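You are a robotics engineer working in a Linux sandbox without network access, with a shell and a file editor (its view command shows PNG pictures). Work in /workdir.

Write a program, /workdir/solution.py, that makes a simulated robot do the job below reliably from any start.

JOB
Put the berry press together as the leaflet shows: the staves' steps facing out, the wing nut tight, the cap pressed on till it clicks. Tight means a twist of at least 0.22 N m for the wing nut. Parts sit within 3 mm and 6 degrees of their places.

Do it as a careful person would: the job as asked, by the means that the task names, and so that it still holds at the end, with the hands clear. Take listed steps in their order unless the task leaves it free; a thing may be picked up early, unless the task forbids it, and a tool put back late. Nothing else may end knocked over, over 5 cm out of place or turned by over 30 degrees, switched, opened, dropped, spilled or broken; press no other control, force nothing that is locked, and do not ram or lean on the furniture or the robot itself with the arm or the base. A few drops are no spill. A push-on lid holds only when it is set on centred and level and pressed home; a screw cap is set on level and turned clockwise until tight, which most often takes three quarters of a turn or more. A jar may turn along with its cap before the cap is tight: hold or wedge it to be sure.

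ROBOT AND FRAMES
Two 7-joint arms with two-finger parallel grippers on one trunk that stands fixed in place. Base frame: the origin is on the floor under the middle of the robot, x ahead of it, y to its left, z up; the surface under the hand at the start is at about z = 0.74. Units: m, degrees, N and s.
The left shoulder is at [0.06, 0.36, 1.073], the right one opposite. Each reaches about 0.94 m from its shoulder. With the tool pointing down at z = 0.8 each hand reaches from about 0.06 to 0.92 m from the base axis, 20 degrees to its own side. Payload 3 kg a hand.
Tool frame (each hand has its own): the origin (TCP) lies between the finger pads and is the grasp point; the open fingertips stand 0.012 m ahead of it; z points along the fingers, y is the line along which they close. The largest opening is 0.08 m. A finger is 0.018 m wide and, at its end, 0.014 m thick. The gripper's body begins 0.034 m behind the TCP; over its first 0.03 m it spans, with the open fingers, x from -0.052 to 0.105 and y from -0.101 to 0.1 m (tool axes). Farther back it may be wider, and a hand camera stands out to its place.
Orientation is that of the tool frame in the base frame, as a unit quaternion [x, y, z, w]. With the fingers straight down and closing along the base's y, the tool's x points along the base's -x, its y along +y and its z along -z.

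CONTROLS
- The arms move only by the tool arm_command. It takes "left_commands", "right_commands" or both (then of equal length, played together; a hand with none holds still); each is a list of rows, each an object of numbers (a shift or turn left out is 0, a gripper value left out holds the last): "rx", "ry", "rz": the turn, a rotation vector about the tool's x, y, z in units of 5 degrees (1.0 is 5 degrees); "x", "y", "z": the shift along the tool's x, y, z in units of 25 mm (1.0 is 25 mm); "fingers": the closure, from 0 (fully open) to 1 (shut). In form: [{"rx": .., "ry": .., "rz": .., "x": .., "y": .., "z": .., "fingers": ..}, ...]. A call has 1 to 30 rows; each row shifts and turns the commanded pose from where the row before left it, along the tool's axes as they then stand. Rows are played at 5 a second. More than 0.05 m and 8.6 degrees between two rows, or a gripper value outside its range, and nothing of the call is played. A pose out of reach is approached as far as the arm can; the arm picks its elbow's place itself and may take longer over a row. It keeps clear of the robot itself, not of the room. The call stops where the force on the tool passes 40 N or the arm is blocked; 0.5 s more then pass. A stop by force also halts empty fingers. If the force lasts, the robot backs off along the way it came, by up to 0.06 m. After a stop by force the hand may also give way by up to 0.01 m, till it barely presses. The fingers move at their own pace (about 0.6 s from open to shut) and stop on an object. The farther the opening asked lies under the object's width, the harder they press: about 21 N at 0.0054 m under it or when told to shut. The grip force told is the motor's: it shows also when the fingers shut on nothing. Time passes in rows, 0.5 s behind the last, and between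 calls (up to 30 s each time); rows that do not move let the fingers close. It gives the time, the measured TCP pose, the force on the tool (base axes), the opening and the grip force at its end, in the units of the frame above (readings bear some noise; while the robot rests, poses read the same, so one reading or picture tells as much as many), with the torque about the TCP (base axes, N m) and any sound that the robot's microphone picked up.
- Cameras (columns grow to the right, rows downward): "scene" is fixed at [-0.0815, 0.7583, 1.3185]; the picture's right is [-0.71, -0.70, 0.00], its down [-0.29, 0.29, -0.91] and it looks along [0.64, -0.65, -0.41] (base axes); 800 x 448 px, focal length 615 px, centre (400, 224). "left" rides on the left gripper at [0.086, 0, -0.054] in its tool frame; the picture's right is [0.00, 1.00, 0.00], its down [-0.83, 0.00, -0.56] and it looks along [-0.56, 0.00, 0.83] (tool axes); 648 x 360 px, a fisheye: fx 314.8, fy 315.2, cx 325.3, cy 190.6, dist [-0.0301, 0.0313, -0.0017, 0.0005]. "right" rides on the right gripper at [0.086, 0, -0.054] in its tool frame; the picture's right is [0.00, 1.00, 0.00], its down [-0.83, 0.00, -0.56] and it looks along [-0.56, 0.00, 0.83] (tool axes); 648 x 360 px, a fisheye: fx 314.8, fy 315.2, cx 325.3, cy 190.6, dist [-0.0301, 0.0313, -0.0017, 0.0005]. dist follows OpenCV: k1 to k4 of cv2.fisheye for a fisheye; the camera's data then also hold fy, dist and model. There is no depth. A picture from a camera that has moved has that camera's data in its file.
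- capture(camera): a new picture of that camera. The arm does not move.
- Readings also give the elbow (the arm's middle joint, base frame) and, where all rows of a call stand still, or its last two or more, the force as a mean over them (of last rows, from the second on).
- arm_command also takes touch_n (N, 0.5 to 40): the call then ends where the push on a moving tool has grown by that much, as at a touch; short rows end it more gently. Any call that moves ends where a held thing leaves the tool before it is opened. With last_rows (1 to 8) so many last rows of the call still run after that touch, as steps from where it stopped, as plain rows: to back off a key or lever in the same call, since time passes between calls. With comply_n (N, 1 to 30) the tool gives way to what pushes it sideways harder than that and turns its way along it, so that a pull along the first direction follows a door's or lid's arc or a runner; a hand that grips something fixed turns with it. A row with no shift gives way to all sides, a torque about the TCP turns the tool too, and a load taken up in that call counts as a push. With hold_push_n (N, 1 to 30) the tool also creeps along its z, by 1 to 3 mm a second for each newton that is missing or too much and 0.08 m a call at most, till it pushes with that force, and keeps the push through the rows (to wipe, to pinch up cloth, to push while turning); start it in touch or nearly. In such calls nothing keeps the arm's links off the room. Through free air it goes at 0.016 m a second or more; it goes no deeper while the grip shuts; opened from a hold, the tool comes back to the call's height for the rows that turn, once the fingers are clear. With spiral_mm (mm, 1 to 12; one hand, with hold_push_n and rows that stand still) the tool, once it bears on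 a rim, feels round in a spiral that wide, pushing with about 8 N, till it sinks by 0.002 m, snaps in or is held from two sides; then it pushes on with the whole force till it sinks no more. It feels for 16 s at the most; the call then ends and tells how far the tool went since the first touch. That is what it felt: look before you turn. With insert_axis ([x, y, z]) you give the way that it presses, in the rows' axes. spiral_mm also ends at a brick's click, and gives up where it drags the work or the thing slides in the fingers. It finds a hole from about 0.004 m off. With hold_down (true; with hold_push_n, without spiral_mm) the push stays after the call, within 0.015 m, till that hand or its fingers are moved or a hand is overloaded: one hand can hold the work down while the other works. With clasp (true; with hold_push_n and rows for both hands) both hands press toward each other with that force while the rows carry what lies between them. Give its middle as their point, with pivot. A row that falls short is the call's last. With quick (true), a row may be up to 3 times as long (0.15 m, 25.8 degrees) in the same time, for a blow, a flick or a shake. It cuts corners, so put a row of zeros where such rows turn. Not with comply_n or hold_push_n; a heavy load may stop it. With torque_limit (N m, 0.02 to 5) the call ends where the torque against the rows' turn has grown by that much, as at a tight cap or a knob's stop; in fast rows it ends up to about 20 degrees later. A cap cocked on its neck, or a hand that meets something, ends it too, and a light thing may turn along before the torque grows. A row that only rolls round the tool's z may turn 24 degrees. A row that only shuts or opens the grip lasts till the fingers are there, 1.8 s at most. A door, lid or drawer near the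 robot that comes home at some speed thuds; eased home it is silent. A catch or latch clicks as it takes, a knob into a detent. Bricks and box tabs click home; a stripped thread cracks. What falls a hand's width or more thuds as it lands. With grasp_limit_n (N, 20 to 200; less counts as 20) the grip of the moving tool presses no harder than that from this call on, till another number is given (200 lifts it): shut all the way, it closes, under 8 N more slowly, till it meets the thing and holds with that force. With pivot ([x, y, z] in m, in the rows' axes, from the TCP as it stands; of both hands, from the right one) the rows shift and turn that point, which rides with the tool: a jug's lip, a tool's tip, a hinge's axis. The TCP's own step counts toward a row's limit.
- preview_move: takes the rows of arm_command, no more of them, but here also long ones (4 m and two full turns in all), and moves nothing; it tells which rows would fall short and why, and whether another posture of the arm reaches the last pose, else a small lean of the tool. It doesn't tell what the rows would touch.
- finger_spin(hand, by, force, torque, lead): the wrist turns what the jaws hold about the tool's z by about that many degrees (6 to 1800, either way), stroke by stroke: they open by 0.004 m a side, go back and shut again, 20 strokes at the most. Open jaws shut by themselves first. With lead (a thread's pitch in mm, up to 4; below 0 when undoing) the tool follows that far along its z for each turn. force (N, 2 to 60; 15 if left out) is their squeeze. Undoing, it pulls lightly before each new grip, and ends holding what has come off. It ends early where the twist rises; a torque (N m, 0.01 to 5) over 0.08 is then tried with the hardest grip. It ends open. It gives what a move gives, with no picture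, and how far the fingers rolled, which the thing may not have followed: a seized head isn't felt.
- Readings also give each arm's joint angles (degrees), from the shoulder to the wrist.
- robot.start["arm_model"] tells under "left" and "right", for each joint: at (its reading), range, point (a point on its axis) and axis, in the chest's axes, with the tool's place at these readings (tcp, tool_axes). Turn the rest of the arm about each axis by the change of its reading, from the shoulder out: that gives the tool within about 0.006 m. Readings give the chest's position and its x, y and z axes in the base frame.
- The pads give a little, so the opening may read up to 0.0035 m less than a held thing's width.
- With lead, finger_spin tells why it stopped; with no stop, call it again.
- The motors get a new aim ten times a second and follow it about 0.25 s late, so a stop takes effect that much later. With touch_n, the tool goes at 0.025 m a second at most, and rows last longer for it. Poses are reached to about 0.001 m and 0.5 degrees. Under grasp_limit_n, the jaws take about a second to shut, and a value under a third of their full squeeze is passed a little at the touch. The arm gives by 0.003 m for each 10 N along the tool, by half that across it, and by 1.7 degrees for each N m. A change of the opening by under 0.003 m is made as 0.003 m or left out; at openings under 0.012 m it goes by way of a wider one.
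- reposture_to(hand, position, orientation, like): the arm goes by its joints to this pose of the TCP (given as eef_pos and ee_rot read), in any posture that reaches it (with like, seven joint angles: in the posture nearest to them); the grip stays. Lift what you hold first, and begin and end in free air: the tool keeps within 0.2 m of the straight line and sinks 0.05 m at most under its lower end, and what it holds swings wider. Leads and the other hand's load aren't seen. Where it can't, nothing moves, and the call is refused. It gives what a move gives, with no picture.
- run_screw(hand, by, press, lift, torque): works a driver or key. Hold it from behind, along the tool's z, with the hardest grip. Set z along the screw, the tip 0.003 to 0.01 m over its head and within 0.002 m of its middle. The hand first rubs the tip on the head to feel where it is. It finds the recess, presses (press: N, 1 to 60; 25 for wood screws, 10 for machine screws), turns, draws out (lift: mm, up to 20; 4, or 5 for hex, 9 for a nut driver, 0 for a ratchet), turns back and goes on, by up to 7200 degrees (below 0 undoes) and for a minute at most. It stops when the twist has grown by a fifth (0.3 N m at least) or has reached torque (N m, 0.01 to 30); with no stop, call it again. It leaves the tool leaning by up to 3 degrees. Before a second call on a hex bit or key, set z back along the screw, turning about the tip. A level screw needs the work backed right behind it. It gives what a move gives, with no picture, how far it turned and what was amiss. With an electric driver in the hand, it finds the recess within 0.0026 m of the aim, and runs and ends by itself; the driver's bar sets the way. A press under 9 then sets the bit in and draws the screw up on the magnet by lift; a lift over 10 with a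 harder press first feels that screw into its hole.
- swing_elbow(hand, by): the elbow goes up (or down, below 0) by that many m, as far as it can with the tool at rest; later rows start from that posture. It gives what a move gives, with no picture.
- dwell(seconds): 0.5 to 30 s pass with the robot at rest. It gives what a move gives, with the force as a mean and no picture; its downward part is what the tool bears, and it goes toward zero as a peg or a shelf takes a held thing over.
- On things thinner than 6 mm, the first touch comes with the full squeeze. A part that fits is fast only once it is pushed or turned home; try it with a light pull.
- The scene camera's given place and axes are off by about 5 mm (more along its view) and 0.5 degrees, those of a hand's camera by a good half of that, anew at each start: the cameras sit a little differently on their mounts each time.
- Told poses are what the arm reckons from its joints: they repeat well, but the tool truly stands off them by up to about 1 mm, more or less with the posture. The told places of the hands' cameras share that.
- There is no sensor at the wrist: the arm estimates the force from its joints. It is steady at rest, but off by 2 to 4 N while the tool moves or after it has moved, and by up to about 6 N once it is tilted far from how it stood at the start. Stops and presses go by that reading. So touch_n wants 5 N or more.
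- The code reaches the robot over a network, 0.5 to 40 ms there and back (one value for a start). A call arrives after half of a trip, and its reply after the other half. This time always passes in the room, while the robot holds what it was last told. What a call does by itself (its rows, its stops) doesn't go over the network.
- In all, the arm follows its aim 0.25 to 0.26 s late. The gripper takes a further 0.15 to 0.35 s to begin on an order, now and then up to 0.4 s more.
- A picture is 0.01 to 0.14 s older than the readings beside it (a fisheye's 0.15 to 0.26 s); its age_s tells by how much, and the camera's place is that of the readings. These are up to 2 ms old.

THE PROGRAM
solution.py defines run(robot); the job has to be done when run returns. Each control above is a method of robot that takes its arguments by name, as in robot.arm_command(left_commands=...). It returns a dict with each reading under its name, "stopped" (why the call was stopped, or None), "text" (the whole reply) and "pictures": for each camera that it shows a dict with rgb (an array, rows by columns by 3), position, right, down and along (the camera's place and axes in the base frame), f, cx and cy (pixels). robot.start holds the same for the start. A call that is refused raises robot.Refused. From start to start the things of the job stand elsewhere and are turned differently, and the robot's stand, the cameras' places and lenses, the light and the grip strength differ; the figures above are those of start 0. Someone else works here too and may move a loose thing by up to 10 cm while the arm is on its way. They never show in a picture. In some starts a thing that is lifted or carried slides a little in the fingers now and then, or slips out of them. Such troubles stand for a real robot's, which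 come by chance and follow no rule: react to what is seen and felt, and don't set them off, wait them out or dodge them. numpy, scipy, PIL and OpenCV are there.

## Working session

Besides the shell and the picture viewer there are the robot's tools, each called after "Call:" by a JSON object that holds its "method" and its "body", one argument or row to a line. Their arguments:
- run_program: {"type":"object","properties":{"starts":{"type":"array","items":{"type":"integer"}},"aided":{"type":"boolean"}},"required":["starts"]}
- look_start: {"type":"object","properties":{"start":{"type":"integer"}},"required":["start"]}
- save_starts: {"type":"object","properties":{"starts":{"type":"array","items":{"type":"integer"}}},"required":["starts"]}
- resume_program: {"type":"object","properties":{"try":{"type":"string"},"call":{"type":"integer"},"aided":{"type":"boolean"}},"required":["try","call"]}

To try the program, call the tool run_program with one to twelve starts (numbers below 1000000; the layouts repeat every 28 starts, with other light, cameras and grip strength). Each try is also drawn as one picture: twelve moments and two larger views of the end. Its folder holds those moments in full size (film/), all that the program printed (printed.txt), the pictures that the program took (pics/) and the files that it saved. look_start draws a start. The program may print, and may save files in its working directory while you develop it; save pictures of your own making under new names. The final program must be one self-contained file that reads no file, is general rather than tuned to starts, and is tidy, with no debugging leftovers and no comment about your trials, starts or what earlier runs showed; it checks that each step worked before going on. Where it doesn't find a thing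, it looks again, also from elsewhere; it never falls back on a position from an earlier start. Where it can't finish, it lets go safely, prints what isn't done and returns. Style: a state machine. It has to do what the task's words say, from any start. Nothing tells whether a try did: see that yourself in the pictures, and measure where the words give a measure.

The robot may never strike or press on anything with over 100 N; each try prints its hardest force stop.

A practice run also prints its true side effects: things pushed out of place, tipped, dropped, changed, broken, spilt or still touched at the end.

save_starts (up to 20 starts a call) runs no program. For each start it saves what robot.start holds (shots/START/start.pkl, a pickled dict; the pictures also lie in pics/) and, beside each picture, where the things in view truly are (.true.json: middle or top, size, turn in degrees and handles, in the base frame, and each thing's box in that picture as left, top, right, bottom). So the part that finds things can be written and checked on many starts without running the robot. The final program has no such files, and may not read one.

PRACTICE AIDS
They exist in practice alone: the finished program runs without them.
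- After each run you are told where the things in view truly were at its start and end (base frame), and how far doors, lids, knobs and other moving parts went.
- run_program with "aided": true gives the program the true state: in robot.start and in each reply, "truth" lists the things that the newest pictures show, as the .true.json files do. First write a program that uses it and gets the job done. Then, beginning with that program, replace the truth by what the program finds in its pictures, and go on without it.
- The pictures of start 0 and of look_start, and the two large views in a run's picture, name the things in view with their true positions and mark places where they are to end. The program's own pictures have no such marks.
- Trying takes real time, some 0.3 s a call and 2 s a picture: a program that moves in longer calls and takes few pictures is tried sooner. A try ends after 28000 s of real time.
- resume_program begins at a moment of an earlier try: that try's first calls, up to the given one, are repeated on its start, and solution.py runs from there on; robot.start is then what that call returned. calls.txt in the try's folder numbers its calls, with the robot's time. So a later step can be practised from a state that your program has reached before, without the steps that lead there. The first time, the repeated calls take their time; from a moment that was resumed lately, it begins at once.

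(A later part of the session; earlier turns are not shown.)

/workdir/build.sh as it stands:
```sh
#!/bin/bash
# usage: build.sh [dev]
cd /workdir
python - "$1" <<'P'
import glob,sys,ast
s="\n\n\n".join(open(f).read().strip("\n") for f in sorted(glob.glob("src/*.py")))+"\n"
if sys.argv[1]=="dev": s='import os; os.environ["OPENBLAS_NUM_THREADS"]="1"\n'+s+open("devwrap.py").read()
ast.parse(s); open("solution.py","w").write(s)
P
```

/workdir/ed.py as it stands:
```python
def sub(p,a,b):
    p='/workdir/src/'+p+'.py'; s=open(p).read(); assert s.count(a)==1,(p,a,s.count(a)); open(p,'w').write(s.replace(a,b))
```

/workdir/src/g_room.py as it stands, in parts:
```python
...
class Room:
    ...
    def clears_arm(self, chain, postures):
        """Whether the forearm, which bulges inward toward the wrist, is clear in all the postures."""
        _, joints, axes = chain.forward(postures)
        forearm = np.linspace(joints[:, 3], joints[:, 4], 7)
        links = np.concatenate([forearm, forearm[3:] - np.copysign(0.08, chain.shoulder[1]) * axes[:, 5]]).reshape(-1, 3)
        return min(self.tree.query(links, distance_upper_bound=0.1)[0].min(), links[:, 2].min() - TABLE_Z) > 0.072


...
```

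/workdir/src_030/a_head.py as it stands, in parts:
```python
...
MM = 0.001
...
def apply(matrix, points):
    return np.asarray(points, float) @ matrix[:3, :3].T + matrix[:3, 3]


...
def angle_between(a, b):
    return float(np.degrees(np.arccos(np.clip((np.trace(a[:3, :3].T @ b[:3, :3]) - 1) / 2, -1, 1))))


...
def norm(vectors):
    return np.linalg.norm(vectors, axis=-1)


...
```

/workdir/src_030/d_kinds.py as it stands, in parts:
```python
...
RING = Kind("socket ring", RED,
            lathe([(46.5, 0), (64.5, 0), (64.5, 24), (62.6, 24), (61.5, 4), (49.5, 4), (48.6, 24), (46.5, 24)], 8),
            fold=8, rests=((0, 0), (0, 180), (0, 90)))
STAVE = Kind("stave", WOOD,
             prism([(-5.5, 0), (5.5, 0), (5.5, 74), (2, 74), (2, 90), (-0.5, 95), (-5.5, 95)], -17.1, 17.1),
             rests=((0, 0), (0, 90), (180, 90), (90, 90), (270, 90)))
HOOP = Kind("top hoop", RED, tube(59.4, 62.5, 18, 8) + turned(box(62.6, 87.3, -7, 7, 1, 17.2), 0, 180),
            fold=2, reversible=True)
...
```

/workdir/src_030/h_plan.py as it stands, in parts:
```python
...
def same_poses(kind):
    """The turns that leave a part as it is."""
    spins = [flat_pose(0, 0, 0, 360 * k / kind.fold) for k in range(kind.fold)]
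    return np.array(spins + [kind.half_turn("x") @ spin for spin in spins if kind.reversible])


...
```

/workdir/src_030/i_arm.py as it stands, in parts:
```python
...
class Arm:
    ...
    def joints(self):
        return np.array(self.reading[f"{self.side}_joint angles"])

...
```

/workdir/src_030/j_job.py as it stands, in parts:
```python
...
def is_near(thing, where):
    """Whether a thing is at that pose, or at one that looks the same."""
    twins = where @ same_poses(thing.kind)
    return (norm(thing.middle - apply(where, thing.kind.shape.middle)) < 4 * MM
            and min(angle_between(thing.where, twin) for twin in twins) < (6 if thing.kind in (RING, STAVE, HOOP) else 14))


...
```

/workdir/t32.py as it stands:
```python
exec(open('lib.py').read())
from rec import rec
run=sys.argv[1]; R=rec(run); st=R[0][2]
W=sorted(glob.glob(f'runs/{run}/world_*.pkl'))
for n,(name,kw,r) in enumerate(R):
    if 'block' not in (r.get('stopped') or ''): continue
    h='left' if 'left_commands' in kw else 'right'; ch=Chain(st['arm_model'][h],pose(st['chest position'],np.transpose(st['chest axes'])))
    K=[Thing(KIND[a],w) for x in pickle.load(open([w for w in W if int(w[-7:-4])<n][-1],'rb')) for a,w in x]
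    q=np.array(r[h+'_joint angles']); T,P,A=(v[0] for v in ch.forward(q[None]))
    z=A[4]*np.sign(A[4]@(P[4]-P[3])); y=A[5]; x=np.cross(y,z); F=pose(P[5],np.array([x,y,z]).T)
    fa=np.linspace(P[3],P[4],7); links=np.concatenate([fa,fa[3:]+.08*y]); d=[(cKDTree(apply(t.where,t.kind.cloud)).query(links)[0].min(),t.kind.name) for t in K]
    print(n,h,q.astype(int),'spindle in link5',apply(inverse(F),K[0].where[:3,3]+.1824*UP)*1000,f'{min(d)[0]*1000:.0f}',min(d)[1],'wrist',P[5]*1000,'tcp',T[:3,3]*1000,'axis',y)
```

```bash
cd /workdir; cat src/i_arm.py src/j_job.py | tail -n +421
```

```text
            slide = path_between(*trip.ends, step=0.02)
            return others.clears_arm(arm.chain, arm.chain.follow(there[1][None], slide[None])[0][0])
        return find_route(arm.chain, there[1], trip.pick, trip.over_target, others, grip.width, trip.load, slack=3)

    def dislike(self, trip):
        """The trip's cost, raised where its like has come to nothing: a drag once, a carry twice."""
        return trip.cost + 2 * max(0, sum(map(trip.is_like, self.tried)) - bool(trip.goal))

    def choose(self):
        """Decides on the next step."""
        if self.seated and self.seated[-1].kind is NUT and not self.tight:
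            return self.straddle_nut
        if not self.wanting:
            return self.finish if self.clicked else self.press_cap
        self.trips += 1
        if self.trips > MOST_TRIPS:
            return self.finish
        kind = self.wanting[0]
        for thing, way in self.errands(kind):
            self.trip = next(filter(self.is_passable, sorted(way(thing), key=self.dislike)), None)
            if self.trip:
                self.tried.append(self.trip)
                return self.approach
        self.searches += 1
        self.mishaps += 3
        raise Mishap(f"no {kind.name} can be taken")

    def approach(self):
        """Brings the hand over the part, and checks that it and its neighbours are where they were."""
        trip, thing, arm = self.trip, self.trip.thing, self.trip.arm
        self.engage(arm)
        if not self.is_passable(trip, from_home=False):
            arm.park(self.room)
        arm.travel(trip.pick, self.room, trip.grip.opening, over=VIEWING)
        view = arm.look()
        for other in without(self.loose, thing):
            if norm((other.middle - thing.middle)[:2]) < 0.2 and view.inside(view.project(other.middle), 25):
                rest = without(self.things, other)
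                seen = rate(fit(other, [view], rest, ON_BENCH), [view], rest)
                if seen.shown > 0.6 and (seen.agreement < DOUBTED / 2 or norm(seen.middle - other.middle) > 10 * MM):
                    self.doubt(other)
        others = without(self.things, thing)
        if thing.on_bench:
            seen = best_resting([thing], [view], others)
        else:
            seen = rate(fit(thing, [view, *nearest_views(thing.middle, self.views, 3)], others, ANYHOW), [view], others)
        if seen.agreement < DOUBTED or norm(seen.middle - thing.middle) > 10 * MM:
            self.doubt(thing)
        else:
            planned = thing.where
            thing.where = unless_beaten(seen, best_fit(look_alikes(seen), [view], others, ON_BENCH)).where
            trip.pick = thing.where @ inverse(planned) @ trip.pick
            if angle_between(thing.where, planned) > 15:
                return self.choose
        if pick_crowding(self.room, arm, trip.pick, trip.grip.opening, SCRAPING) == np.inf:
            return self.choose
        return self.reach_down

    def reach_down(self):
        trip = self.trip
        if self.arm.feel_down(trip.pick) > 3 * MM:
            raise Mishap(f"the hand met something over the {trip.thing.kind.name}")
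        return self.grasp if trip.goal else self.drag

    def drag(self):
        self.arm.drag((self.trip.ends[1] - self.trip.ends[0])[:3, 3])
        return self.survey

    def grasp(self):
        trip, arm = self.trip, self.arm
        arm.set_fingers(0)
        if abs(arm.opening - trip.grip.width) > 4.5 * MM:
            arm.set_fingers(trip.grip.opening)
            raise Mishap(f"the fingers didn't close on the {trip.thing.kind.name}")
        self.loose.remove(trip.thing)
        arm.holding, self.misses = True, 0
        return self.carry

    def carry(self):
        self.arm.travel(self.trip.over_target, self.room, self.trip.grip.width, self.trip.load)
        return self.line_up

    def see_load(self, view):
        """The held part as the view shows it, or else as it was last seen. A slide is noted in the grip."""
        trip = self.trip
        expected = Thing(trip.thing.kind, view.tool @ trip.load.where)
        if not is_hidden(expected, view, self.things):
            held = in_hand(trip.load, view, self.things)
            if held.agreement > DOUBTED:
                trip.hold = inverse(held.where) @ view.tool
                if norm(held.corners - expected.corners).max() > 3 * MM:
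                    trip.grip.tool = trip.hold
            elif trip.goal.on_press:
                raise Mishap(f"the {held.kind.name} isn't seen in the fingers")
        return Thing(expected.kind, view.tool @ inverse(trip.hold))

    def take_aim(self):
        """Sees how the part is held and where its goal is.

        Returns the tool's pose with the part at the goal, and how far over that it has to be let go.
        """
        trip, view = self.trip, self.arm.look()
        held, target = self.see_load(view), trip.target
        rise, cost = release_rise(self.room, target @ trip.hold, trip.grip.opening, trip.goal, SCRAPING)
        if cost == np.inf or self.arm.chain.strain(trip.over_target[None])[0] == np.inf:
            raise Mishap(f"the {held.kind.name} has slid too far in the fingers")
        if trip.goal.on_press:
            anchor = self.seated[0] if held.kind is STAVE else self.base
            seen = fit(anchor, [view], [held, *without(self.things, anchor)], NEARLY_FIXED, reaches=(4, 2.5, 1.5, 1.5))
            target = seen.where @ inverse(anchor.where) @ target
        return target @ trip.hold, rise

    def line_up(self):
        """Brings the part from high up to just over its goal."""
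        placed, _ = self.take_aim()
        if self.arm.feel_down(raised(placed, self.trip.goal.hover)) > 3 * MM:
            return self.try_again
        return self.insert

    def insert(self):
        """Lowers the part into its goal; each further try goes in a little beside the first."""
        trip, arm, (placed, rise) = self.trip, self.arm, self.take_aim()
        aside = np.r_[TRIES[self.misses] * (0.6 if trip.thing.kind is STAVE else 1), rise]
        short = arm.feel_down(shifted(placed, turn("z", yaw_of(placed)) @ aside), step=2.5 * MM)
        if 2.5 * MM < short < trip.goal.hover - rise - WELL_IN:  # it only rubbed, and the hand has given way
            short = arm.feel_down(raised(arm.aim, -short), step=2.5 * MM)
        return self.try_again if short > 2.5 * MM and trip.goal.on_press else self.let_go

    def try_again(self):
        """Lifts a part that met something on its way in, till the camera has a clear view of it."""
        self.misses += 1
        self.arm.rise(max(8 * MM, self.trip.over_target[2, 3] + 45 * MM - self.arm.tool[2, 3]))
        if self.misses == len(TRIES):
            raise Mishap(f"the {self.trip.thing.kind.name} won't go in")
        return self.line_up

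    def let_go(self):
        """Opens the fingers, unless the part has stayed behind on its way in."""
        trip, arm = self.trip, self.arm
        if trip.goal.on_press:
            view = arm.look()
            if not is_hidden(Thing(trip.thing.kind, view.tool @ trip.load.where), view, self.things):
                held = in_hand(trip.load, view, self.things)
                local = inverse(trip.target) @ held.where
                if held.agreement > DOUBTED and (local[2, 3] > trip.goal.drops[1] + 3 * MM or tilt_of(local) > 8):
                    return self.try_again
        arm.set_fingers(trip.grip.opening)
        arm.rise(45 * MM)
        return self.check if trip.goal.on_press else self.survey

    def check(self):
        """Sees that the part sits in its place."""
        placed, others = Thing(self.trip.thing.kind, self.trip.target), self.things
        self.seated.append(placed)
        if not is_seated(placed, [self.arm.look()], others):
            raise Mishap(f"the {placed.kind.name} isn't seen in its place")
        self.tried = []
        return self.choose

    # ------------------------------------------------------------ states: the nut and the cap

    def hover_over(self, point, yaw=0.0):
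        """Brings the better placed hand, open and upright, over a point; returns its pose at the point."""
        tools = {arm: pose(point, tool_axes(arm.middle_yaw(point) + yaw)) for arm in self.arms}
        self.engage(min(self.arms, key=lambda arm: arm.chain.strain(tools[arm][None])[0] - 0.3 * (arm is self.arm)))
        self.arm.travel(tools[self.arm], self.room, FULL_OPENING, over=60 * MM)
        return tools[self.arm]

    def see_nut(self, yaws):
        """Notes the height and the yaw at which a view shows the nut; returns whether it does."""
        nut = self.seated[-1]
        guesses = [Thing(NUT, nut.where @ flat_pose(0, 0, 0, yaw)) for yaw in yaws]
        seen = best_fit(guesses, [self.arm.look()], without(self.things, nut), ON_SPINDLE)
        if seen.agreement > DOUBTED:
            nut.where = flat_pose(*self.base.where[:2, 3], seen.where[2, 3], yaw_of(seen.where))
        return seen.agreement > DOUBTED

    def straddle_nut(self):
        """Finds the nut's wings from above, and sets the open fingers beside them."""
        tool = self.hover_over(apply(self.seated[-1].where, WINGS))
        if not self.see_nut(range(0, 180, 15)):
            raise Mishap("the wing nut isn't seen on the spindle")
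        if self.arm.feel_down(tool) > 3 * MM:
            raise Mishap("the hand met something over the wing nut")
        return self.turn_nut

    def turn_nut(self):
        """One clockwise stroke of about half a turn. The nut is tight when it is down and stalls twice running."""
        arm, nut = self.arm, self.seated[-1]
        self.strokes += 1
        if self.strokes > MOST_STROKES:
            return self.finish
        gap, point = nut.where[2, 3] - NUT_TIGHT_Z, apply(nut.where, WINGS)
        middle = arm.middle_yaw(point)
        first = middle - 60 + (yaw_of(nut.where) + 90 - middle + 60) % 180
        arm.play(rolling(arm.tool[:3, 3], point, arm.yaw_near(middle), first, 8), rest=1)
        arm.set_fingers(0)
        if arm.opening < WING_SPAN - 5 * MM:
            arm.set_fingers(FULL_OPENING)
            return self.straddle_nut
        start = point - 2 * MM * UP * (gap > 9 * MM)  # a push, so that the thread takes
        end = start - PITCH * (first - middle + 90) / 360 * UP
        stalled = arm.twist(rolling(start, end, first, middle - 90, 8 if gap > NEARLY_DOWN else 3.5), TWIST_NM)
        turned_by, slid_off = first - arm.yaw_near(middle), arm.opening < WING_SPAN - 5 * MM
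        arm.set_fingers(FULL_OPENING)
        nut.where = nut.where @ flat_pose(0, 0, -PITCH * turned_by / 360, -turned_by)
        self.tight = self.stalled and stalled and gap < NEARLY_DOWN and turned_by < 45
        self.stalled = stalled
        if self.tight:
            arm.rise(45 * MM)
            return self.choose
        return self.turn_nut if not slid_off and self.see_nut([0]) else self.straddle_nut

    def press_cap(self):
        """Presses the cap with the shut fingertips, harder each time, till it clicks."""
        cap = self.seated[-1]
        touch = self.hover_over(apply(cap.where, 30 * MM * UP))
        arm = self.arm
        arm.set_fingers(0)
        for force in (22, 30, 36, 40):
            arm.feel_down(raised(touch, 4 * MM))
            arm.play(path_between(arm.aim, raised(touch, -40 * MM), step=2.5 * MM), touch_n=force)
            self.clicked = bool(re.search("snap|click", str(arm.reading.get("heard"))))
            arm.rise(touch[2, 3] + 15 * MM - arm.tool[2, 3])
            if self.clicked:
                return self.choose
        self.mishaps += 5
        raise Mishap("the cap didn't click")

    # ------------------------------------------------------------ states: setbacks and the end

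    def recover(self):
        """Sets a held part down on the bench; with empty hands, looks at everything again."""
        arm, trip = self.arm, self.trip
        arm.holding = arm.holding and arm.opening > trip.grip.width - 5 * MM
        if not arm.holding:
            if 5 * MM < arm.opening < FULL_OPENING - 3 * MM:
                arm.set_fingers(min(arm.opening + 6 * MM, FULL_OPENING))
            if not find_route(arm.chain, arm.joints, arm.tool, arm.home, self.room, FULL_OPENING):
                arm.back_off(30 * MM, 30 * MM)
            return self.survey if self.base else self.locate
        trip.goal, self.misses = self.bench_goal(trip.thing), 0
        target = best_place(arm, self.room, trip.grip, trip.goal)[1]
        if target is None:
            return self.put_back
        trip.target = trip.goal.poses[target]
        return self.carry

    def put_back(self):
        """Lets the held part go where it was taken from."""
        arm, trip = self.arm, self.trip
        arm.travel(trip.pick, self.room, trip.grip.width, trip.load)
        arm.feel_down(raised(trip.pick, MM))
        arm.set_fingers(trip.grip.opening)
        return self.survey

    def finish(self):
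        """Lets go and takes both hands clear."""
        if self.arm.holding:
            self.put_back()
        for arm in (self.arm, *without(self.arms, self.arm)):
            arm.park(self.room)


def run(robot):
    Job(robot).run()
```

```bash
cd /workdir; python - <<'P'
from ed import sub
sub('g_room','''        forearm = np.linspace(joints[:, 3], joints[:, 4], 7)
        links = np.concatenate([forearm, forearm[3:] - np.copysign(0.08, chain.shoulder[1]) * axes[:, 5]]).reshape(-1, 3)
''','''        forearm, inward = np.linspace(joints[:, 3], joints[:, 4], 7), -np.sign(chain.shoulder[1]) * axes[:, 5]
        links = np.concatenate([forearm, forearm[3:] + 0.08 * inward]).reshape(-1, 3)
''')
P
./build.sh dev; sed -i 's/fa\[3:\]+.08\*y/fa[3:]-np.sign(ch.shoulder[1])*.08*y/' t32.py; python t32.py 030_start68; cat runs/030_start68/printed.txt | head -80; awk 'length>120' src/*.py
```

```text
46 left [  13   66    9   55  -27   52 -107] spindle in link5 [  27.8 -106.7   38. ] 52 base wrist [715.  137.4 991.8] tcp [830.  123.8 798.9] axis [0.5 0.8 0.3]
89 left [  11   62   10   64  -26   43 -126] spindle in link5 [   8.8 -117.2   51.7] 61 base wrist [705.5 160.1 984.1] tcp [830.2 129.1 799.5] axis [0.5 0.8 0.2]
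133 left [  10   65   10   62  -25   35 -109] spindle in link5 [  -4.9 -116.6   38.7] 49 base wrist [707.5 163.1 963.1] tcp [847.2 117.1 792.9] axis [0.5 0.8 0.2]
reach_down: stopped in row 7 (left hand): the arm was blocked; the commanded pose is now the measured one
reach_down: stopped in row 8 (left hand): the arm was blocked (forearm on something outside); the commanded pose is now the measured one
reach_down: stopped in row 8 (left hand): the arm was blocked; the commanded pose is now the measured one
reach_down: the hand met something over the stave
The press is together.
            and min(angle_between(thing.where, twin) for twin in twins) < (6 if thing.kind in (RING, STAVE, HOOP) else 14))
```

```bash
cd /workdir; python - <<'P'
from ed import sub
sub('j_job','''    twins = where @ same_poses(thing.kind)
    return (norm(thing.middle - apply(where, thing.kind.shape.middle)) < 4 * MM
            and min(angle_between(thing.where, twin) for twin in twins) < (6 if thing.kind in (RING, STAVE, HOOP) else 14))
''','''    angle = min(angle_between(thing.where, twin) for twin in where @ same_poses(thing.kind))
    return (norm(thing.middle - apply(where, thing.kind.shape.middle)) < 4 * MM
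            and angle < (6 if thing.kind in (RING, STAVE, HOOP) else 14))
''')
P
./build.sh dev; awk 'length>120' src/*.py; cat devwrap.py | head -70; cat sab.py
```

```text
# ---- development wrapper (not part of the final program)
import pickle as _pk, time as _tm, os as _os
np.set_printoptions(suppress=True, precision=1, linewidth=250)
_NAME={RING:'socket ring',STAVE:'oak stave',HOOP:'top hoop',PLATE:'pressing plate',SPACER:'spacer block',WASHER:'thrust washer',NUT:'wing nut',CAP:'spindle cap'}
class _L: f=None; truth=[]; clock=0; n=0
def _log(*a): print(*a,file=_L.f,flush=True)
def _terr(t):
    c=[x for x in _L.truth if x['name']==_NAME.get(t.kind)]
    if not c: return '(no truth)'
    x=min(c,key=lambda x:norm(np.array(x['centre'])-t.middle)); e=(t.middle-x['centre'])*1000
    dy=wrap(yaw_of(t.where)-x['yaw'],360/t.kind.fold) if t.kind.fold<20 else 0
    return f"e{e} dy{dy:.0f} tilt{tilt_of(t.where):.0f}/{x['tilt']} true{np.array(x['centre'])*1000}"
class _Rec:
    def __init__(s,robot): s.r=robot; s.start=robot.start; s.Refused=robot.Refused; s.f=open('rec.pkl','wb'); s.keep('start',{},robot.start)
    def keep(s,name,kw,r):
        d=dict(r); d['pictures']={k:{a:b for a,b in p.items() if a!='rgb'} for k,p in r.get('pictures',{}).items()}; _pk.dump((name,kw,d),s.f); s.f.flush()
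    def __getattr__(s,name):
        def call(**kw):
            _L.n+=1
            try: r=getattr(s.r,name)(**kw)
            except s.Refused as e: s.keep(name,kw,{'refused':str(e)}); raise
            s.keep(name,kw,r); _note(name,kw,r); return r
        return call
def _note(name,kw,r):
    if name=='capture': _L.truth=r.get('truth') or []; _L.pic={a:b for a,b in r['pictures'][kw['camera']].items() if a!='rgb'}; return
    _L.clock=r['clock']; h=kw.get('hand') or ('left' if 'left_commands' in kw else 'right')
    if r['stopped'] or r.get('heard'):
        _log('    #',_L.n,(r['stopped'] or '').split(':',1)[-1][:45],r.get('heard',''),np.array(r[h+'_eef_pos'])*1000,'F',r[h+'_wrist_force'],'T',r[h+'_torque'],'op',r[h+'_opening'])
_in_hand,_is_seated=in_hand,is_seated
def in_hand(load,view,others):
    h=_in_hand(load,view,others); x=Thing(load.kind,view.tool@load.where); F=turn('z',yaw_of(view.tool))
    c=[t for t in _L.truth if t['name']==_NAME.get(load.kind)]; msg=''
    if c:
        t=min(c,key=lambda t:norm(np.array(t['centre'])-x.middle)); tr=(t['centre']-x.middle)@F*1000; e=(h.middle-t['centre'])@F*1000
        dy=wrap(yaw_of(h.where)-t['yaw'],360/h.kind.fold) if h.kind.fold<20 else 0; tt=min(t['tilt'],180-t['tilt'])
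        msg=f"true slide{tr} tilt{tt}/{tilt_of(x.where):.0f} err{e} dy{dy:.0f}"+(' SLIDE' if norm(tr)>3.2 or abs(tt-tilt_of(x.where))>3 else '')+(' ERR' if norm(e)>3.2 else '')
    _log(f'    #{_L.n} {_L.state[:3]} in_hand a{h.agreement:.2f} seen{(h.middle-x.middle)@F*1000} {angle_between(h.where,x.where):.0f}',msg); return h
def is_seated(thing,views,others):
    r=_is_seated(thing,views,others); s=best_fit([thing],views,others,IN_SEAT)
    _log(f'    #{_L.n} seated {thing.kind.name} {bool(r)} a{s.agreement:.2f} sh{s.shown:.2f} d{(s.middle-thing.middle)*1000} {angle_between(s.where,thing.where):.1f}',_terr(thing)); return r
_look=Arm.look
def look(a):
    v=_look(a); J=_L.job; p=J.trip; S=lambda x:[(t.kind.name,t.where) for t in x]
    _pk.dump(dict(n=_L.n,side=a.side,state=_L.state,mount=a.camera.mount,bench=a.camera.bench,tool=a.tool,opening=a.opening,fixed=S(J.fixed),seated=S(J.seated),loose=S(J.loose),truth=_L.truth,pic=_L.pic,
        trip=p and dict(kind=p.thing.kind.name,where=p.thing.where,hold=p.grip.tool,target=p.target,pick=p.pick,on_press=bool(p.goal and p.goal.on_press),width=p.grip.width)),_L.cases); _L.cases.flush(); return v
Arm.look=look
def _wrap(name):
    f=getattr(Job,name)
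    def g(J):
        t0=_tm.process_time(); _L.job=J; _L.state=name
        try: r=f(J)
        except Exception as e: _log(f'{name} #{_L.n} t{_L.clock} FAILED {type(e).__name__} {e}'); raise
        finally:
            if name in('take_stock','choose'): _pk.dump([[(t.kind.name,t.where) for t in x] for x in(J.fixed,J.seated,J.loose)],open(f'world_{_L.n:03d}.pkl','wb'))
        p=J.trip; x=''
        if name=='choose' and r.__name__=='approach':
            g=p.grip; x=f"{p.thing.kind.name}{' DRAG' if not p.goal else '' if p.goal.on_press else ' STAGE'} {p.thing.middle*1000} {p.arm.side} w{g.width*1000:.0f} l{180-tilt_of(g.tool):.0f} z{g.tool[2,3]*1000:.0f} c{p.cost:.1f} cpu{_tm.process_time()-t0:.1f}"
        if name=='approach': x=_terr(p.thing)+f' h{(J.arm.tool[2,3]-p.pick[2,3])*1000:.0f}'
        if name=='grasp': x=f'op{J.arm.opening*1000:.1f}'
        if name=='take_stock': x=' '.join(f'{t.kind.name[:4]}:{t.agreement:.2f}'+('' if t.on_bench and t.upright else f'({t.middle*1000} tilt{tilt_of(t.where):.0f})') for t in J.loose)
        if name=='locate': x=f'{J.base.where[:3,3]*1000} {yaw_of(J.base.where):.1f} a{J.base.agreement:.2f} leaf{(J.fixed[1].where[:3,3]-J.base.where[:3,3])*1000}'
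        if name in('turn_nut','straddle_nut'): x=_terr(J.seated[-1])+f' stalled{J.stalled} {r.__name__}'
        if x or name in('survey','drag','recover','try_again','finish','press_cap'): _log(('' if name=='choose' else '  ')+f'{name} #{_L.n} t{_L.clock}',x)
        return r
    g.__name__=name; setattr(Job,name,g)
for _n in 'locate survey take_stock choose approach reach_down drag grasp carry line_up insert try_again let_go check straddle_nut turn_nut press_cap recover put_back finish'.split(): _wrap(_n)
def run(robot):
    _L.f=open('log.txt','w'); _L.cases=open('cases.pkl','wb'); t=_tm.time()
    Job(_Rec(robot)).run(); _log('real',round(_tm.time()-t),'cpu',round(_tm.process_time()),'clock',_L.clock)

# ---- sabotage: drop parts on purpose
_carry=Job.carry
def carry(J):
    p=J.trip; k=p.thing.kind; _L.sab=getattr(_L,'sab',None) or dict(rng=np.random.default_rng(int(J.robot.start['left_eef_pos'][0]*1e4)+SEED),done={})
    S=_L.sab; key=(k.name,len(J.seated))
    if key not in S['done'] and p.thing.upright:
        S['done'][key]=1
        if S['rng'].random()<CHANCE.get(k,0):
            a=J.arm; r=find_route(a.chain,a.joints,a.tool,p.over_target,J.room,p.grip.width,p.load)[0]
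            n=int(S['rng'].integers(2,4)) if S['rng'].random()>LATE else int(S['rng'].integers(4,len(r)-1))
            rows=[]; aim=a.aim; r=r[:n+3]
            for i,w in enumerate(r):
                st=inverse(aim)@w; aim=w; rows.append(dict(zip(ROW_KEYS,np.r_[st[:3,3]/.025,Rotation.from_matrix(st[:3,:3]).as_rotvec(degrees=True)/5].tolist())))
            rows[n-1]['fingers']=float(1-min(p.grip.width+.012,.08)/.08)
            for i in range(0,len(rows),30): a.reading=J.robot.arm_command(**{a.side+'_commands':rows[i:i+30]})
            a.aim=a.tool; a.holding=False; _log('  SABOTAGE',k.name,n,a.tool[:3,3]*1000,a.reading.get('heard')); raise Slip('sabotage')
    return _carry(J)
Job.carry=carry
```

Call:
{"method": "run_program", "body": {
  "starts": [96,92,85,103,109,111],
  "aided": true
}}

```text
start 96: the program ran to its end; ended at 1925 s after 787 calls; force stops 0; side effects: none; picture: runs/031_start96/film.png
truly, at the start (base frame, m): socket ring middle [0.634, -0.147, 0.752], turned -2.0 degrees; oak stave middle [0.826, 0.117, 0.745], turned 1.0 degrees; oak stave middle [0.733, 0.143, 0.787], turned -141.0 degrees; oak stave middle [0.472, 0.088, 0.787], turned -5.0 degrees; oak stave middle [0.774, -0.087, 0.787], turned -172.0 degrees; oak stave middle [0.563, 0.337, 0.787], turned 86.0 degrees; oak stave middle [0.416, 0.225, 0.787], turned 61.0 degrees; oak stave middle [0.536, 0.02, 0.787], turned 95.0 degrees; oak stave middle [0.826, 0.358, 0.787], turned -154.0 degrees; top hoop middle [0.909, -0.319, 0.749], turned -154.0 degrees; pressing plate middle [0.584, 0.168, 0.766], turned 30.0 degrees; spacer block middle [0.901, 0.387, 0.752], turned 42.0 degrees; spacer block middle [0.563, 0.402, 0.752], turned 56.0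 degrees; thrust washer middle [0.472, -0.269, 0.744], turned 144.0 degrees; wing nut middle [0.409, -0.026, 0.75], turned -178.0 degrees; spindle cap middle [0.585, -0.281, 0.749], turned -39.0 degrees
truly, at the end (base frame, m): socket ring middle [0.68, 0.05, 0.787], turned 180.0 degrees; oak stave middle [0.68, -0.006, 0.826], turned -90.0 degrees; oak stave middle [0.624, 0.05, 0.826], turned -180.0 degrees; oak stave middle [0.719, 0.01, 0.826], turned -45.0 degrees; oak stave middle [0.64, 0.01, 0.826], turned -135.0 degrees; oak stave middle [0.719, 0.089, 0.826], turned 45.0 degrees; oak stave middle [0.735, 0.05, 0.826], turned 0.0 degrees; oak stave middle [0.679, 0.105, 0.826], turned 90.0 degrees; oak stave middle [0.64, 0.089, 0.826], turned 135.0 degrees; top hoop middle [0.68, 0.049, 0.861], turned -90.0 degrees; pressing plate middle [0.68, 0.05, 0.809], turned 28.0 degrees; spacer block middle [0.681, 0.05, 0.847], turned 1.0 degrees; spacer block middle [0.68, 0.05, 0.871], turned 16.0 degrees; thrust washer middle [0.68, 0.049, 0.887], turned 144.0 degrees; wing nut middle [0.68, 0.05, 0.901], turned -77.0 degrees; spindle cap middle [0.68, 0.05, 0.922], turned -24.0 degrees
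line_up: the stave has slid too far in the fingers
line_up: the stave has slid too far in the fingers
line_up: the stave has slid too far in the fingers
line_up: the stave has slid too far in the fingers
The press is together.

start 92: the program ran to its end; ended at 1221 s after 525 calls; force stops 0; side effects: none; picture: runs/031_start92/film.png
truly, at the start (base frame, m): socket ring middle [0.492, -0.224, 0.752], turned 84.0 degrees; oak stave middle [0.632, 0.062, 0.787], turned 99.0 degrees; oak stave middle [0.658, 0.337, 0.787], turned 175.0 degrees; oak stave middle [0.514, 0.003, 0.787], turned 134.0 degrees; oak stave middle [0.482, 0.064, 0.787], turned 177.0 degrees; oak stave middle [0.837, 0.059, 0.787], turned -155.0 degrees; oak stave middle [0.633, 0.115, 0.787], turned -173.0 degrees; oak stave middle [0.913, 0.257, 0.787], turned 55.0 degrees; oak stave middle [0.632, 0.406, 0.787], turned 141.0 degrees; top hoop middle [0.718, -0.301, 0.749], turned -119.0 degrees; pressing plate middle [0.505, 0.315, 0.766], turned 83.0 degrees; spacer block middle [0.83, 0.134, 0.752], turned -26.0 degrees; spacer block middle [0.611, 0.249, 0.752], turned 111.0 degrees; thrust washer middle [0.819, -0.092, 0.744], turned 32.0 degrees; wing nut middle [0.752, -0.462, 0.75], turned 102.0 degrees; spindle cap middle [0.453, -0.386, 0.749], turned 100.0 degrees
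truly, at the end (base frame, m): socket ring middle [0.68, -0.05, 0.787], turned 134.0 degrees; oak stave middle [0.625, -0.049, 0.826], turned 179.0 degrees; oak stave middle [0.681, 0.006, 0.826], turned 90.0 degrees; oak stave middle [0.735, -0.05, 0.826], turned -1.0 degrees; oak stave middle [0.641, -0.01, 0.827], turned 134.0 degrees; oak stave middle [0.64, -0.088, 0.826], turned -136.0 degrees; oak stave middle [0.719, -0.09, 0.826], turned -46.0 degrees; oak stave middle [0.72, -0.011, 0.826], turned 45.0 degrees; oak stave middle [0.679, -0.105, 0.826], turned -91.0 degrees; top hoop middle [0.681, -0.051, 0.861], turned -90.0 degrees; pressing plate middle [0.68, -0.05, 0.809], turned 59.0 degrees; spacer block middle [0.68, -0.05, 0.847], turned -71.0 degrees; spacer block middle [0.679, -0.05, 0.871], turned 74.0 degrees; thrust washer middle [0.68, -0.05, 0.887], turned -52.0 degrees; wing nut middle [0.68, -0.05, 0.901], turned 64.0 degrees; spindle cap middle [0.68, -0.05, 0.922], turned 129.0 degrees
carry: the part slipped out of the fingers
carry: the part slipped out of the fingers
The press is together.

start 85: the program ran to its end; ended at 1043 s after 438 calls; force stops 0; side effects: none; picture: runs/031_start85/film.png
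truly, at the start (base frame, m): socket ring middle [0.452, 0.011, 0.752], turned -157.0 degrees; oak stave middle [0.865, 0.441, 0.787], turned -163.0 degrees; oak stave middle [0.565, 0.192, 0.787], turned 115.0 degrees; oak stave middle [0.725, 0.21, 0.787], turned -28.0 degrees; oak stave middle [0.78, 0.194, 0.787], turned 120.0 degrees; oak stave middle [0.649, 0.342, 0.787], turned -88.0 degrees; oak stave middle [0.587, 0.299, 0.787], turned -108.0 degrees; oak stave middle [0.586, 0.465, 0.787], turned 58.0 degrees; oak stave middle [0.823, 0.12, 0.787], turned 115.0 degrees; top hoop middle [0.733, -0.16, 0.749], turned 158.0 degrees; pressing plate middle [0.426, 0.319, 0.766], turned 80.0 degrees; spacer block middle [0.516, 0.448, 0.752], turned 26.0 degrees; spacer block middle [0.716, 0.521, 0.752], turned 16.0 degrees; thrust washer middle [0.757, -0.354, 0.744], turned 32.0 degrees; wing nut middle [0.82, 0.011, 0.75], turned 17.0 degrees; spindle cap middle [0.6, -0.372, 0.749], turned 98.0 degrees
truly, at the end (base frame, m): socket ring middle [0.68, 0.1, 0.787], turned -135.0 degrees; oak stave middle [0.68, 0.156, 0.826], turned 90.0 degrees; oak stave middle [0.624, 0.101, 0.826], turned 180.0 degrees; oak stave middle [0.679, 0.045, 0.826], turned -90.0 degrees; oak stave middle [0.72, 0.139, 0.827], turned 45.0 degrees; oak stave middle [0.736, 0.1, 0.826], turned 0.0 degrees; oak stave middle [0.641, 0.062, 0.826], turned -135.0 degrees; oak stave middle [0.719, 0.061, 0.826], turned -45.0 degrees; oak stave middle [0.641, 0.14, 0.826], turned 135.0 degrees; top hoop middle [0.68, 0.1, 0.861], turned 90.0 degrees; pressing plate middle [0.681, 0.099, 0.809], turned 29.0 degrees; spacer block middle [0.681, 0.1, 0.847], turned -15.0 degrees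; spacer block middle [0.679, 0.1, 0.871], turned 1.0 degrees; thrust washer middle [0.68, 0.099, 0.887], turned 33.0 degrees; wing nut middle [0.68, 0.1, 0.901], turned 100.0 degrees; spindle cap middle [0.68, 0.1, 0.922], turned 113.0 degrees
The press is together.

start 103: the program ran to its end; ended at 1093 s after 472 calls; force stops 0; side effects: none; picture: runs/031_start103/film.png
truly, at the start (base frame, m): socket ring middle [0.403, -0.038, 0.752], turned 130.0 degrees; oak stave middle [0.602, 0.146, 0.787], turned 171.0 degrees; oak stave middle [0.62, 0.475, 0.787], turned 15.0 degrees; oak stave middle [0.563, 0.082, 0.787], turned -47.0 degrees; oak stave middle [0.639, 0.422, 0.787], turned -21.0 degrees; oak stave middle [0.8, 0.189, 0.787], turned 70.0 degrees; oak stave middle [0.763, 0.146, 0.787], turned -59.0 degrees; oak stave middle [0.56, -0.04, 0.787], turned 168.0 degrees; oak stave middle [0.623, 0.338, 0.787], turned -100.0 degrees; top hoop middle [0.756, -0.14, 0.749], turned -4.0 degrees; pressing plate middle [0.48, 0.214, 0.766], turned -11.0 degrees; spacer block middle [0.587, 0.263, 0.752], turned 70.0 degrees; spacer block middle [0.929, 0.381, 0.752], turned -57.0 degrees; thrust washer middle [0.759, -0.269, 0.744], turned 87.0 degrees; wing nut middle [0.69, -0.359, 0.75], turned 88.0 degrees; spindle cap middle [0.603, -0.327, 0.749], turned 69.0 degrees
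truly, at the end (base frame, m): socket ring middle [0.68, 0.05, 0.787], turned -179.0 degrees; oak stave middle [0.625, 0.049, 0.826], turned -179.0 degrees; oak stave middle [0.72, 0.012, 0.826], turned -44.0 degrees; oak stave middle [0.642, 0.01, 0.826], turned -135.0 degrees; oak stave middle [0.719, 0.09, 0.826], turned 46.0 degrees; oak stave middle [0.64, 0.089, 0.826], turned 136.0 degrees; oak stave middle [0.681, -0.006, 0.827], turned -89.0 degrees; oak stave middle [0.679, 0.106, 0.826], turned 91.0 degrees; oak stave middle [0.736, 0.052, 0.826], turned 1.0 degrees; top hoop middle [0.68, 0.05, 0.861], turned 90.0 degrees; pressing plate middle [0.68, 0.05, 0.809], turned 0.0 degrees; spacer block middle [0.68, 0.051, 0.871], turned 60.0 degrees; spacer block middle [0.679, 0.05, 0.847], turned -96.0 degrees; thrust washer middle [0.68, 0.049, 0.887], turned 87.0 degrees; wing nut middle [0.68, 0.05, 0.901], turned 70.0 degrees; spindle cap middle [0.68, 0.05, 0.922], turned 91.0 degrees
grasp: the fingers didn't close on the spacer
The press is together.

start 109: the program ran to its end; ended at 1540 s after 682 calls; force stops 0; side effects: none; picture: runs/031_start109/film.png
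truly, at the start (base frame, m): socket ring middle [0.391, -0.098, 0.752], turned -63.0 degrees; oak stave middle [0.565, -0.039, 0.787], turned -172.0 degrees; oak stave middle [0.861, 0.29, 0.787], turned 120.0 degrees; oak stave middle [0.769, 0.069, 0.787], turned -106.0 degrees; oak stave middle [0.623, 0.159, 0.787], turned 169.0 degrees; oak stave middle [0.628, 0.344, 0.787], turned -57.0 degrees; oak stave middle [0.821, 0.218, 0.787], turned 103.0 degrees; oak stave middle [0.424, 0.283, 0.787], turned 34.0 degrees; oak stave middle [0.505, 0.127, 0.787], turned 9.0 degrees; top hoop middle [0.788, -0.406, 0.749], turned -55.0 degrees; pressing plate middle [0.527, 0.265, 0.766], turned 156.0 degrees; spacer block middle [0.701, 0.461, 0.752], turned 71.0 degrees; spacer block middle [0.612, 0.468, 0.752], turned -66.0 degrees; thrust washer middle [0.568, -0.269, 0.744], turned 139.0 degrees; wing nut middle [0.579, -0.411, 0.75], turned -72.0 degrees; spindle cap middle [0.779, -0.236, 0.749], turned 71.0 degrees
truly, at the end (base frame, m): socket ring middle [0.679, 0.0, 0.787], turned -90.0 degrees; oak stave middle [0.735, 0.0, 0.827], turned 0.0 degrees; oak stave middle [0.64, 0.039, 0.826], turned 135.0 degrees; oak stave middle [0.719, -0.039, 0.826], turned -45.0 degrees; oak stave middle [0.679, 0.055, 0.826], turned 90.0 degrees; oak stave middle [0.64, -0.039, 0.827], turned -135.0 degrees; oak stave middle [0.624, -0.001, 0.827], turned 180.0 degrees; oak stave middle [0.679, -0.055, 0.827], turned -90.0 degrees; oak stave middle [0.719, 0.039, 0.826], turned 45.0 degrees; top hoop middle [0.679, 0.001, 0.861], turned 90.0 degrees; pressing plate middle [0.68, 0.001, 0.809], turned 156.0 degrees; spacer block middle [0.68, 0.0, 0.871],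 turned 29.0 degrees; spacer block middle [0.68, 0.0, 0.847], turned -107.0 degrees; thrust washer middle [0.681, 0.0, 0.887], turned 138.0 degrees; wing nut middle [0.68, 0.0, 0.901], turned -109.0 degrees; spindle cap middle [0.68, 0.0, 0.924], turned 89.0 degrees
carry: the part slipped out of the fingers
choose: no stave can be taken
choose: no stave can be taken
grasp: the fingers didn't close on the pressing plate
carry: the part slipped out of the fingers
The press is together.

start 111: the program ran to its end; ended at 2410 s after 1051 calls; force stops 1, the hardest at 40 N; side effects: none; picture: runs/031_start111/film.png
truly, at the start (base frame, m): socket ring middle [0.496, -0.178, 0.752], turned -139.0 degrees; oak stave middle [0.794, 0.044, 0.787], turned 129.0 degrees; oak stave middle [0.626, 0.161, 0.787], turned 107.0 degrees; oak stave middle [0.49, -0.058, 0.757], turned 99.0 degrees; oak stave middle [0.488, 0.01, 0.787], turned 68.0 degrees; oak stave middle [0.744, 0.084, 0.787], turned -103.0 degrees; oak stave middle [0.557, 0.088, 0.787], turned -58.0 degrees; oak stave middle [0.57, 0.381, 0.787], turned -92.0 degrees; oak stave middle [0.619, 0.294, 0.787], turned 155.0 degrees; top hoop middle [0.819, -0.366, 0.749], turned -132.0 degrees; pressing plate middle [0.447, 0.126, 0.766], turned 16.0 degrees; spacer block middle [0.85, 0.249, 0.752], turned -131.0 degrees; spacer block middle [0.699, 0.396, 0.752], turned 29.0 degrees; thrust washer middle [0.669, -0.563, 0.744], turned -57.0 degrees; wing nut middle [0.604, -0.462, 0.75], turned -134.0 degrees; spindle cap middle [0.644, -0.294, 0.749], turned -179.0 degrees
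truly, at the end (base frame, m): socket ring middle [0.68, -0.05, 0.787], turned -90.0 degrees; oak stave middle [0.68, 0.005, 0.826], turned 90.0 degrees; oak stave middle [0.641, -0.011, 0.826], turned 134.0 degrees; oak stave middle [0.625, -0.05, 0.826], turned 180.0 degrees; oak stave middle [0.64, -0.089, 0.826], turned -135.0 degrees; oak stave middle [0.719, -0.09, 0.826], turned -45.0 degrees; oak stave middle [0.719, -0.012, 0.826], turned 45.0 degrees; oak stave middle [0.679, -0.106, 0.826], turned -90.0 degrees; oak stave middle [0.735, -0.051, 0.826], turned 0.0 degrees; top hoop middle [0.679, -0.05, 0.861], turned -90.0 degrees; pressing plate middle [0.68, -0.05, 0.809], turned 31.0 degrees; spacer block middle [0.679, -0.05, 0.847], turned -176.0 degrees; spacer block middle [0.68, -0.049, 0.871], turned 0.0 degrees; thrust washer middle [0.68, -0.049, 0.887], turned -28.0 degrees; wing nut middle [0.68, -0.05, 0.901], turned -117.0 degrees; spindle cap middle [0.68, -0.05, 0.922], turned -149.0 degrees
reach_down: the hand met something over the socket ring
carry: the part slipped out of the fingers
carry: the part slipped out of the fingers
carry: the part slipped out of the fingers
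carry: the part slipped out of the fingers
carry: the part slipped out of the fingers
The press is together.
```

```bash
cd /workdir; grep -v "seated\|take_stock\|survey\|recover" runs/031_start96/log.txt | cut -c1-200 | head -90
```

```text
  locate #39 t61.5 [678.7  49.9 740. ] 0.1 a0.65 leaf[193.7   0.    0. ]
choose #39 t61.5 stave DRAG [824.7 117.4 745.5] left w0 l72 z15 c3.4 cpu14.4
  approach #43 t104.8 e[-1.7 -0.3  0.5] dy-153 tilt90/90 true[826. 117. 745.] h115
    # 45  the force on the tool changed by as much as   [813.4  86.1 767.3] F [1.1, 0.0, 0.8] T [0.01, 0.07, 0.02] op 0.0
  drag #47 t119.6 
choose #86 t180.8 socket ring [ 634.  -147.9  752. ] right w18 l40 z21 c8.2 cpu2.6
  approach #89 t214.8 e[ 1.4 -0.4  0. ] dy-0 tilt0/0 true[ 634. -147.  752.] h116
  grasp #91 t222.0 op18.2
    #94 lin in_hand a0.78 seen[-0.6 -0.4  2.6] 0 true slide[ 0.2 -0.5 -0.2] tilt1/0 err[-0.9  0.1  2.8] dy-0
    #96 ins in_hand a0.78 seen[ 0.   0.1 -0.2] 0 true slide[ 1.4  0.  -2.5] tilt0/0 err[-1.4  0.1  2.3] dy-0
    #98 let in_hand a0.77 seen[0.2 0.2 0.3] 0 true slide[ 1.7  0.4 -2.1] tilt0/0 err[-1.5 -0.2  2.4] dy0
choose #101 t246.4 stave DRAG [801.  162.6 745.5] left w0 l90 z50 c2.0 cpu11.2
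  approach #107 t271.9 e[-1.6 -1.7  0.5] dy151 tilt90/90 true[801. 162. 745.] h109
    # 109  the force on the tool changed by as much as   [801.  162.6 763.1] F [1.5, -2.1, 1.5] T [0.35, 0.16, -0.18] op 0.0
  drag #111 t285.1 
choose #149 t341.3 stave STAGE [779.6 182.8 745.5] left w34 l60 z12 c19.5 cpu1.1
  approach #154 t379.9 e[-1.  -0.5  0.5] dy151 tilt90/90 true[780. 182. 745.] h114
  grasp #156 t387.5 op33.0
    #159 lin in_hand a0.92 seen[-0.8  0.1  3.8] 0 true slide[-1.4 -0.9 -0.1] tilt90/90 err[0.6 1.  3.9] dy-80 ERR
line_up #159 t398.5 FAILED Mishap the stave has slid too far in the fingers
choose #202 t482.9 stave STAGE [779.8 182.9 745.5] left w34 l60 z12 c19.5 cpu1.0
  approach #207 t517.4 e[-0.7 -0.   0.5] dy151 tilt90/90 true[780. 182. 745.] h114
  grasp #209 t525.1 op33.0
    #212 lin in_hand a0.91 seen[-0.9  0.4  4.2] 1 true slide[-1.7  0.5  1.5] tilt90/90 err[ 0.9 -0.1  2.7] dy27
line_up #212 t536.1 FAILED Mishap the stave has slid too far in the fingers
choose #256 t621.6 stave STAGE [779.3 182.6 745.5] left w34 l60 z12 c20.1 cpu1.0
  approach #261 t656.6 e[-0.7 -0.7  0.5] dy151 tilt90/90 true[780. 182. 745.] h115
  grasp #263 t664.4 op33.0
    #266 lin in_hand a0.94 seen[-0.9  0.2  4.3] 0 true slide[-2.2  0.1 -0.3] tilt89/90 err[1.3 0.1 4.6] dy166 ERR
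line_up #266 t674.9 FAILED Mishap the stave has slid too far in the fingers
choose #309 t758.5 stave STAGE [780.  182.4 745.5] left w34 l60 z12 c20.3 cpu1.0
  approach #314 t795.8 e[-1.2 -0.4  0.5] dy151 tilt90/90 true[781. 182. 745.] h115
  grasp #316 t803.5 op33.0
    #319 lin in_hand a0.92 seen[-0.7  0.7  3.2] 1 true slide[-1.   0.1 -0.1] tilt90/90 err[0.3 0.5 3.3] dy-174 ERR
line_up #319 t814.0 FAILED Mishap the stave has slid too far in the fingers
choose #363 t899.2 stave DRAG [780.3 182.1 745.5] left w0 l90 z48 c1.5 cpu10.4
  approach #368 t937.9 e[-1.2 -0.2  0.5] dy151 tilt90/90 true[781. 182. 745.] h107
    # 370  the force on the tool changed by as much as   [774.2 188.7 763. ] F [1.1, -2.0, 0.8] T [0.06, 0.16, 0.13] op 0.0
  drag #372 t950.9 
choose #410 t1010.4 stave STAGE [809.1 189.9 745.5] left w34 l80 z12 c16.9 cpu0.7
  approach #415 t1045.7 e[-0.9 -0.   0.5] dy151 tilt90/90 true[809. 189. 745.] h116
  grasp #417 t1053.4 op33.0
    #420 lin in_hand a0.92 seen[-0.2  0.1  0.8] 1 true slide[-0.8 -0.3 -0.5] tilt90/90 err[0.6 0.5 1.3] dy80
    #422 ins in_hand a0.93 seen[-0.1  0.3  1.2] 1 true slide[-0.9 -0.9  0.1] tilt90/90 err[0.8 1.2 1.1] dy78
choose #463 t1129.4 stave [ 528.6 -127.   745.5] right w34 l60 z47 c9.7 cpu0.9
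  approach #466 t1155.9 e[-0.3  0.9  0.5] dy151 tilt90/90 true[ 530. -126.  745.] h115
  grasp #468 t1163.6 op33.0
    #470 lin in_hand a0.89 seen[0.1 0.  0.2] 0 true slide[ 0.5 -0.3 -1.8] tilt0/0 err[-0.4  0.3  2. ] dy0
    #472 ins in_hand a0.95 seen[ 0.1 -0.   1.4] 0 true slide[ 0.8 -0.  -1.3] tilt0/0 err[-0.7  0.   2.7] dy-0
    #474 let in_hand a0.89 seen[ 0.1  0.3 -0. ] 0 true slide[ 1.2  0.  -1.5] tilt0/0 err[-1.1  0.3  1.5] dy-0
choose #477 t1178.6 stave [533.7  20.2 787.5] right w34 l0 z92 c0.5 cpu1.8
  approach #483 t1192.4 e[-0.4  1.1  0.5] dy-0 tilt0/0 true[536.  20. 787.] h75
  grasp #485 t1198.5 op33.3
    #487 lin in_hand a0.94 seen[0.1 0.1 1.8] 0 true slide[ 0.4  0.3 -0.3] tilt0/0 err[-0.3 -0.2  2.1] dy0
choose #494 t1211.4 stave [414.2 224.7 787.5] left w34 l0 z92 c1.9 cpu1.6
  approach #500 t1226.8 e[-1.  -0.2  0.5] dy-0 tilt0/0 true[416. 225. 787.] h76
  grasp #502 t1232.3 op33.0
    #504 lin in_hand a0.86 seen[-0.3  0.5  0.6] 1 true slide[-1.   0.5 -0.2] tilt1/0 err[ 0.7 -0.   0.8] dy-0
choose #511 t1248.9 stave [731.5 142.9 787.5] left w34 l6 z92 c1.6 cpu1.6
  approach #514 t1260.0 e[-1.7 -0.5  0.5] dy-0 tilt0/0 true[733. 143. 787.] h76
  grasp #516 t1266.0 op33.0
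    #518 lin in_hand a0.85 seen[-0.3 -0.8  1.3] 0 true slide[ 2.  -1.2  0.7] tilt1/0 err[-2.3  0.4  0.6] dy-1
choose #525 t1281.5 stave [470.1  87.9 787.5] left w34 l0 z98 c3.4 cpu6.5
  approach #531 t1305.3 e[-1.2 -0.   0.5] dy-0 tilt0/0 true[472.  88. 787.] h75
  grasp #533 t1311.4 op32.7
    #535 lin in_hand a0.86 seen[-0.2  0.1  1.4] 0 true slide[-0.9 -0.6 -0. ] tilt1/0 err[0.7 0.8 1.4] dy0
choose #542 t1327.3 stave [824.7 357.4 787.5] left w34 l0 z98 c3.4 cpu3.3
  approach #544 t1334.1 e[-0.8 -0.8  0.5] dy-1 tilt0/0 true[826. 358. 787.] h75
  grasp #546 t1340.1 op32.7
    #548 lin in_hand a0.70 seen[-0.2  0.5  0.9] 0 true slide[-2.1 -0.4  0.3] tilt0/0 err[1.9 0.9 0.6] dy-1
    #550 ins in_hand a0.81 seen[0.  0.6 1. ] 1 true slide[-1.7 -0.1 -0.3] tilt1/0 err[1.8 0.7 1.3] dy-0
    #552 let in_hand a0.79 seen[0.3 0.7 1.3] 1 true slide[-1.7 -0.4  0.1] tilt0/0 err[2.  1.1 1.2] dy-1
choose #555 t1357.9 stave [773.7 -86.7 787.5] right w34 l0 z98 c3.3 cpu3.6
  approach #560 t1371.5 e[1.7 0.4 0.5] dy1 tilt0/0 true[774. -87. 787.] h75
  grasp #562 t1377.5 op33.0
    #564 lin in_hand a0.66 seen[-0.2 -0.1  0.1] 1 true slide[1.3 0.3 0.5] tilt1/0 err[-1.5 -0.4 -0.4] dy-0
    #566 ins in_hand a0.70 seen[-0.2  0.  -0.1] 1 true slide[ 1.2 -0.6  0.9] tilt0/0 err[-1.4  0.6 -1. ] dy-0
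    #568 let in_hand a0.61 seen[0.1 0.4 0. ] 1 true slide[ 1.3 -0.   0.8] tilt1/0 err[-1.3  0.4 -0.7] dy-1
choose #571 t1394.4 stave [560.9 337.  787.5] left w34 l0 z98 c3.4 cpu3.4
  approach #576 t1408.1 e[-1.6 -0.3  0.5] dy1 tilt0/0 true[563. 337. 787.] h75
  grasp #578 t1414.2 op32.7
    #580 lin in_hand a0.74 seen[-0.4  0.4  0.5] 1 true slide[ 0.7 -0.7 -0.4] tilt0/0 err[-1.1  1.1  0.9] dy-1
    #582 ins in_hand a0.69 seen[-0.7  0.2 -0.5] 1 true slide[0.5 0.  0.1] tilt0/0 err[-1.2  0.2 -0.6] dy-0
  try_again #584 t1427.5 
    #585 lin in_hand a0.74 seen[-0.7  0.3  0. ] 1 true slide[-0.2 -0.5 -0. ] tilt0/1 err[-0.6  0.8  0. ] dy-0
    #587 ins in_hand a0.72 seen[-0.7  0.2 -0.6] 1 true slide[ 0.4 -0.7  0.3] tilt0/1 err[-1.2  0.9 -0.8] dy-0
    #589 let in_hand a0.69 seen[0.1 0.1 0.1] 1 true slide[ 0.2 -0.6 -0. ] tilt0/1 err[-0.1  0.6  0.1] dy-0
choose #592 t1436.7 top hoop [ 910.7 -318.8  749. ] right w14 l0 z14 c3.2 cpu0.5
  approach #597 t1448.5 e[1.9 0.5 0. ] dy-0 tilt0/0 true[ 909. -319.  749.] h116
  grasp #599 t1455.6 op13.5
```

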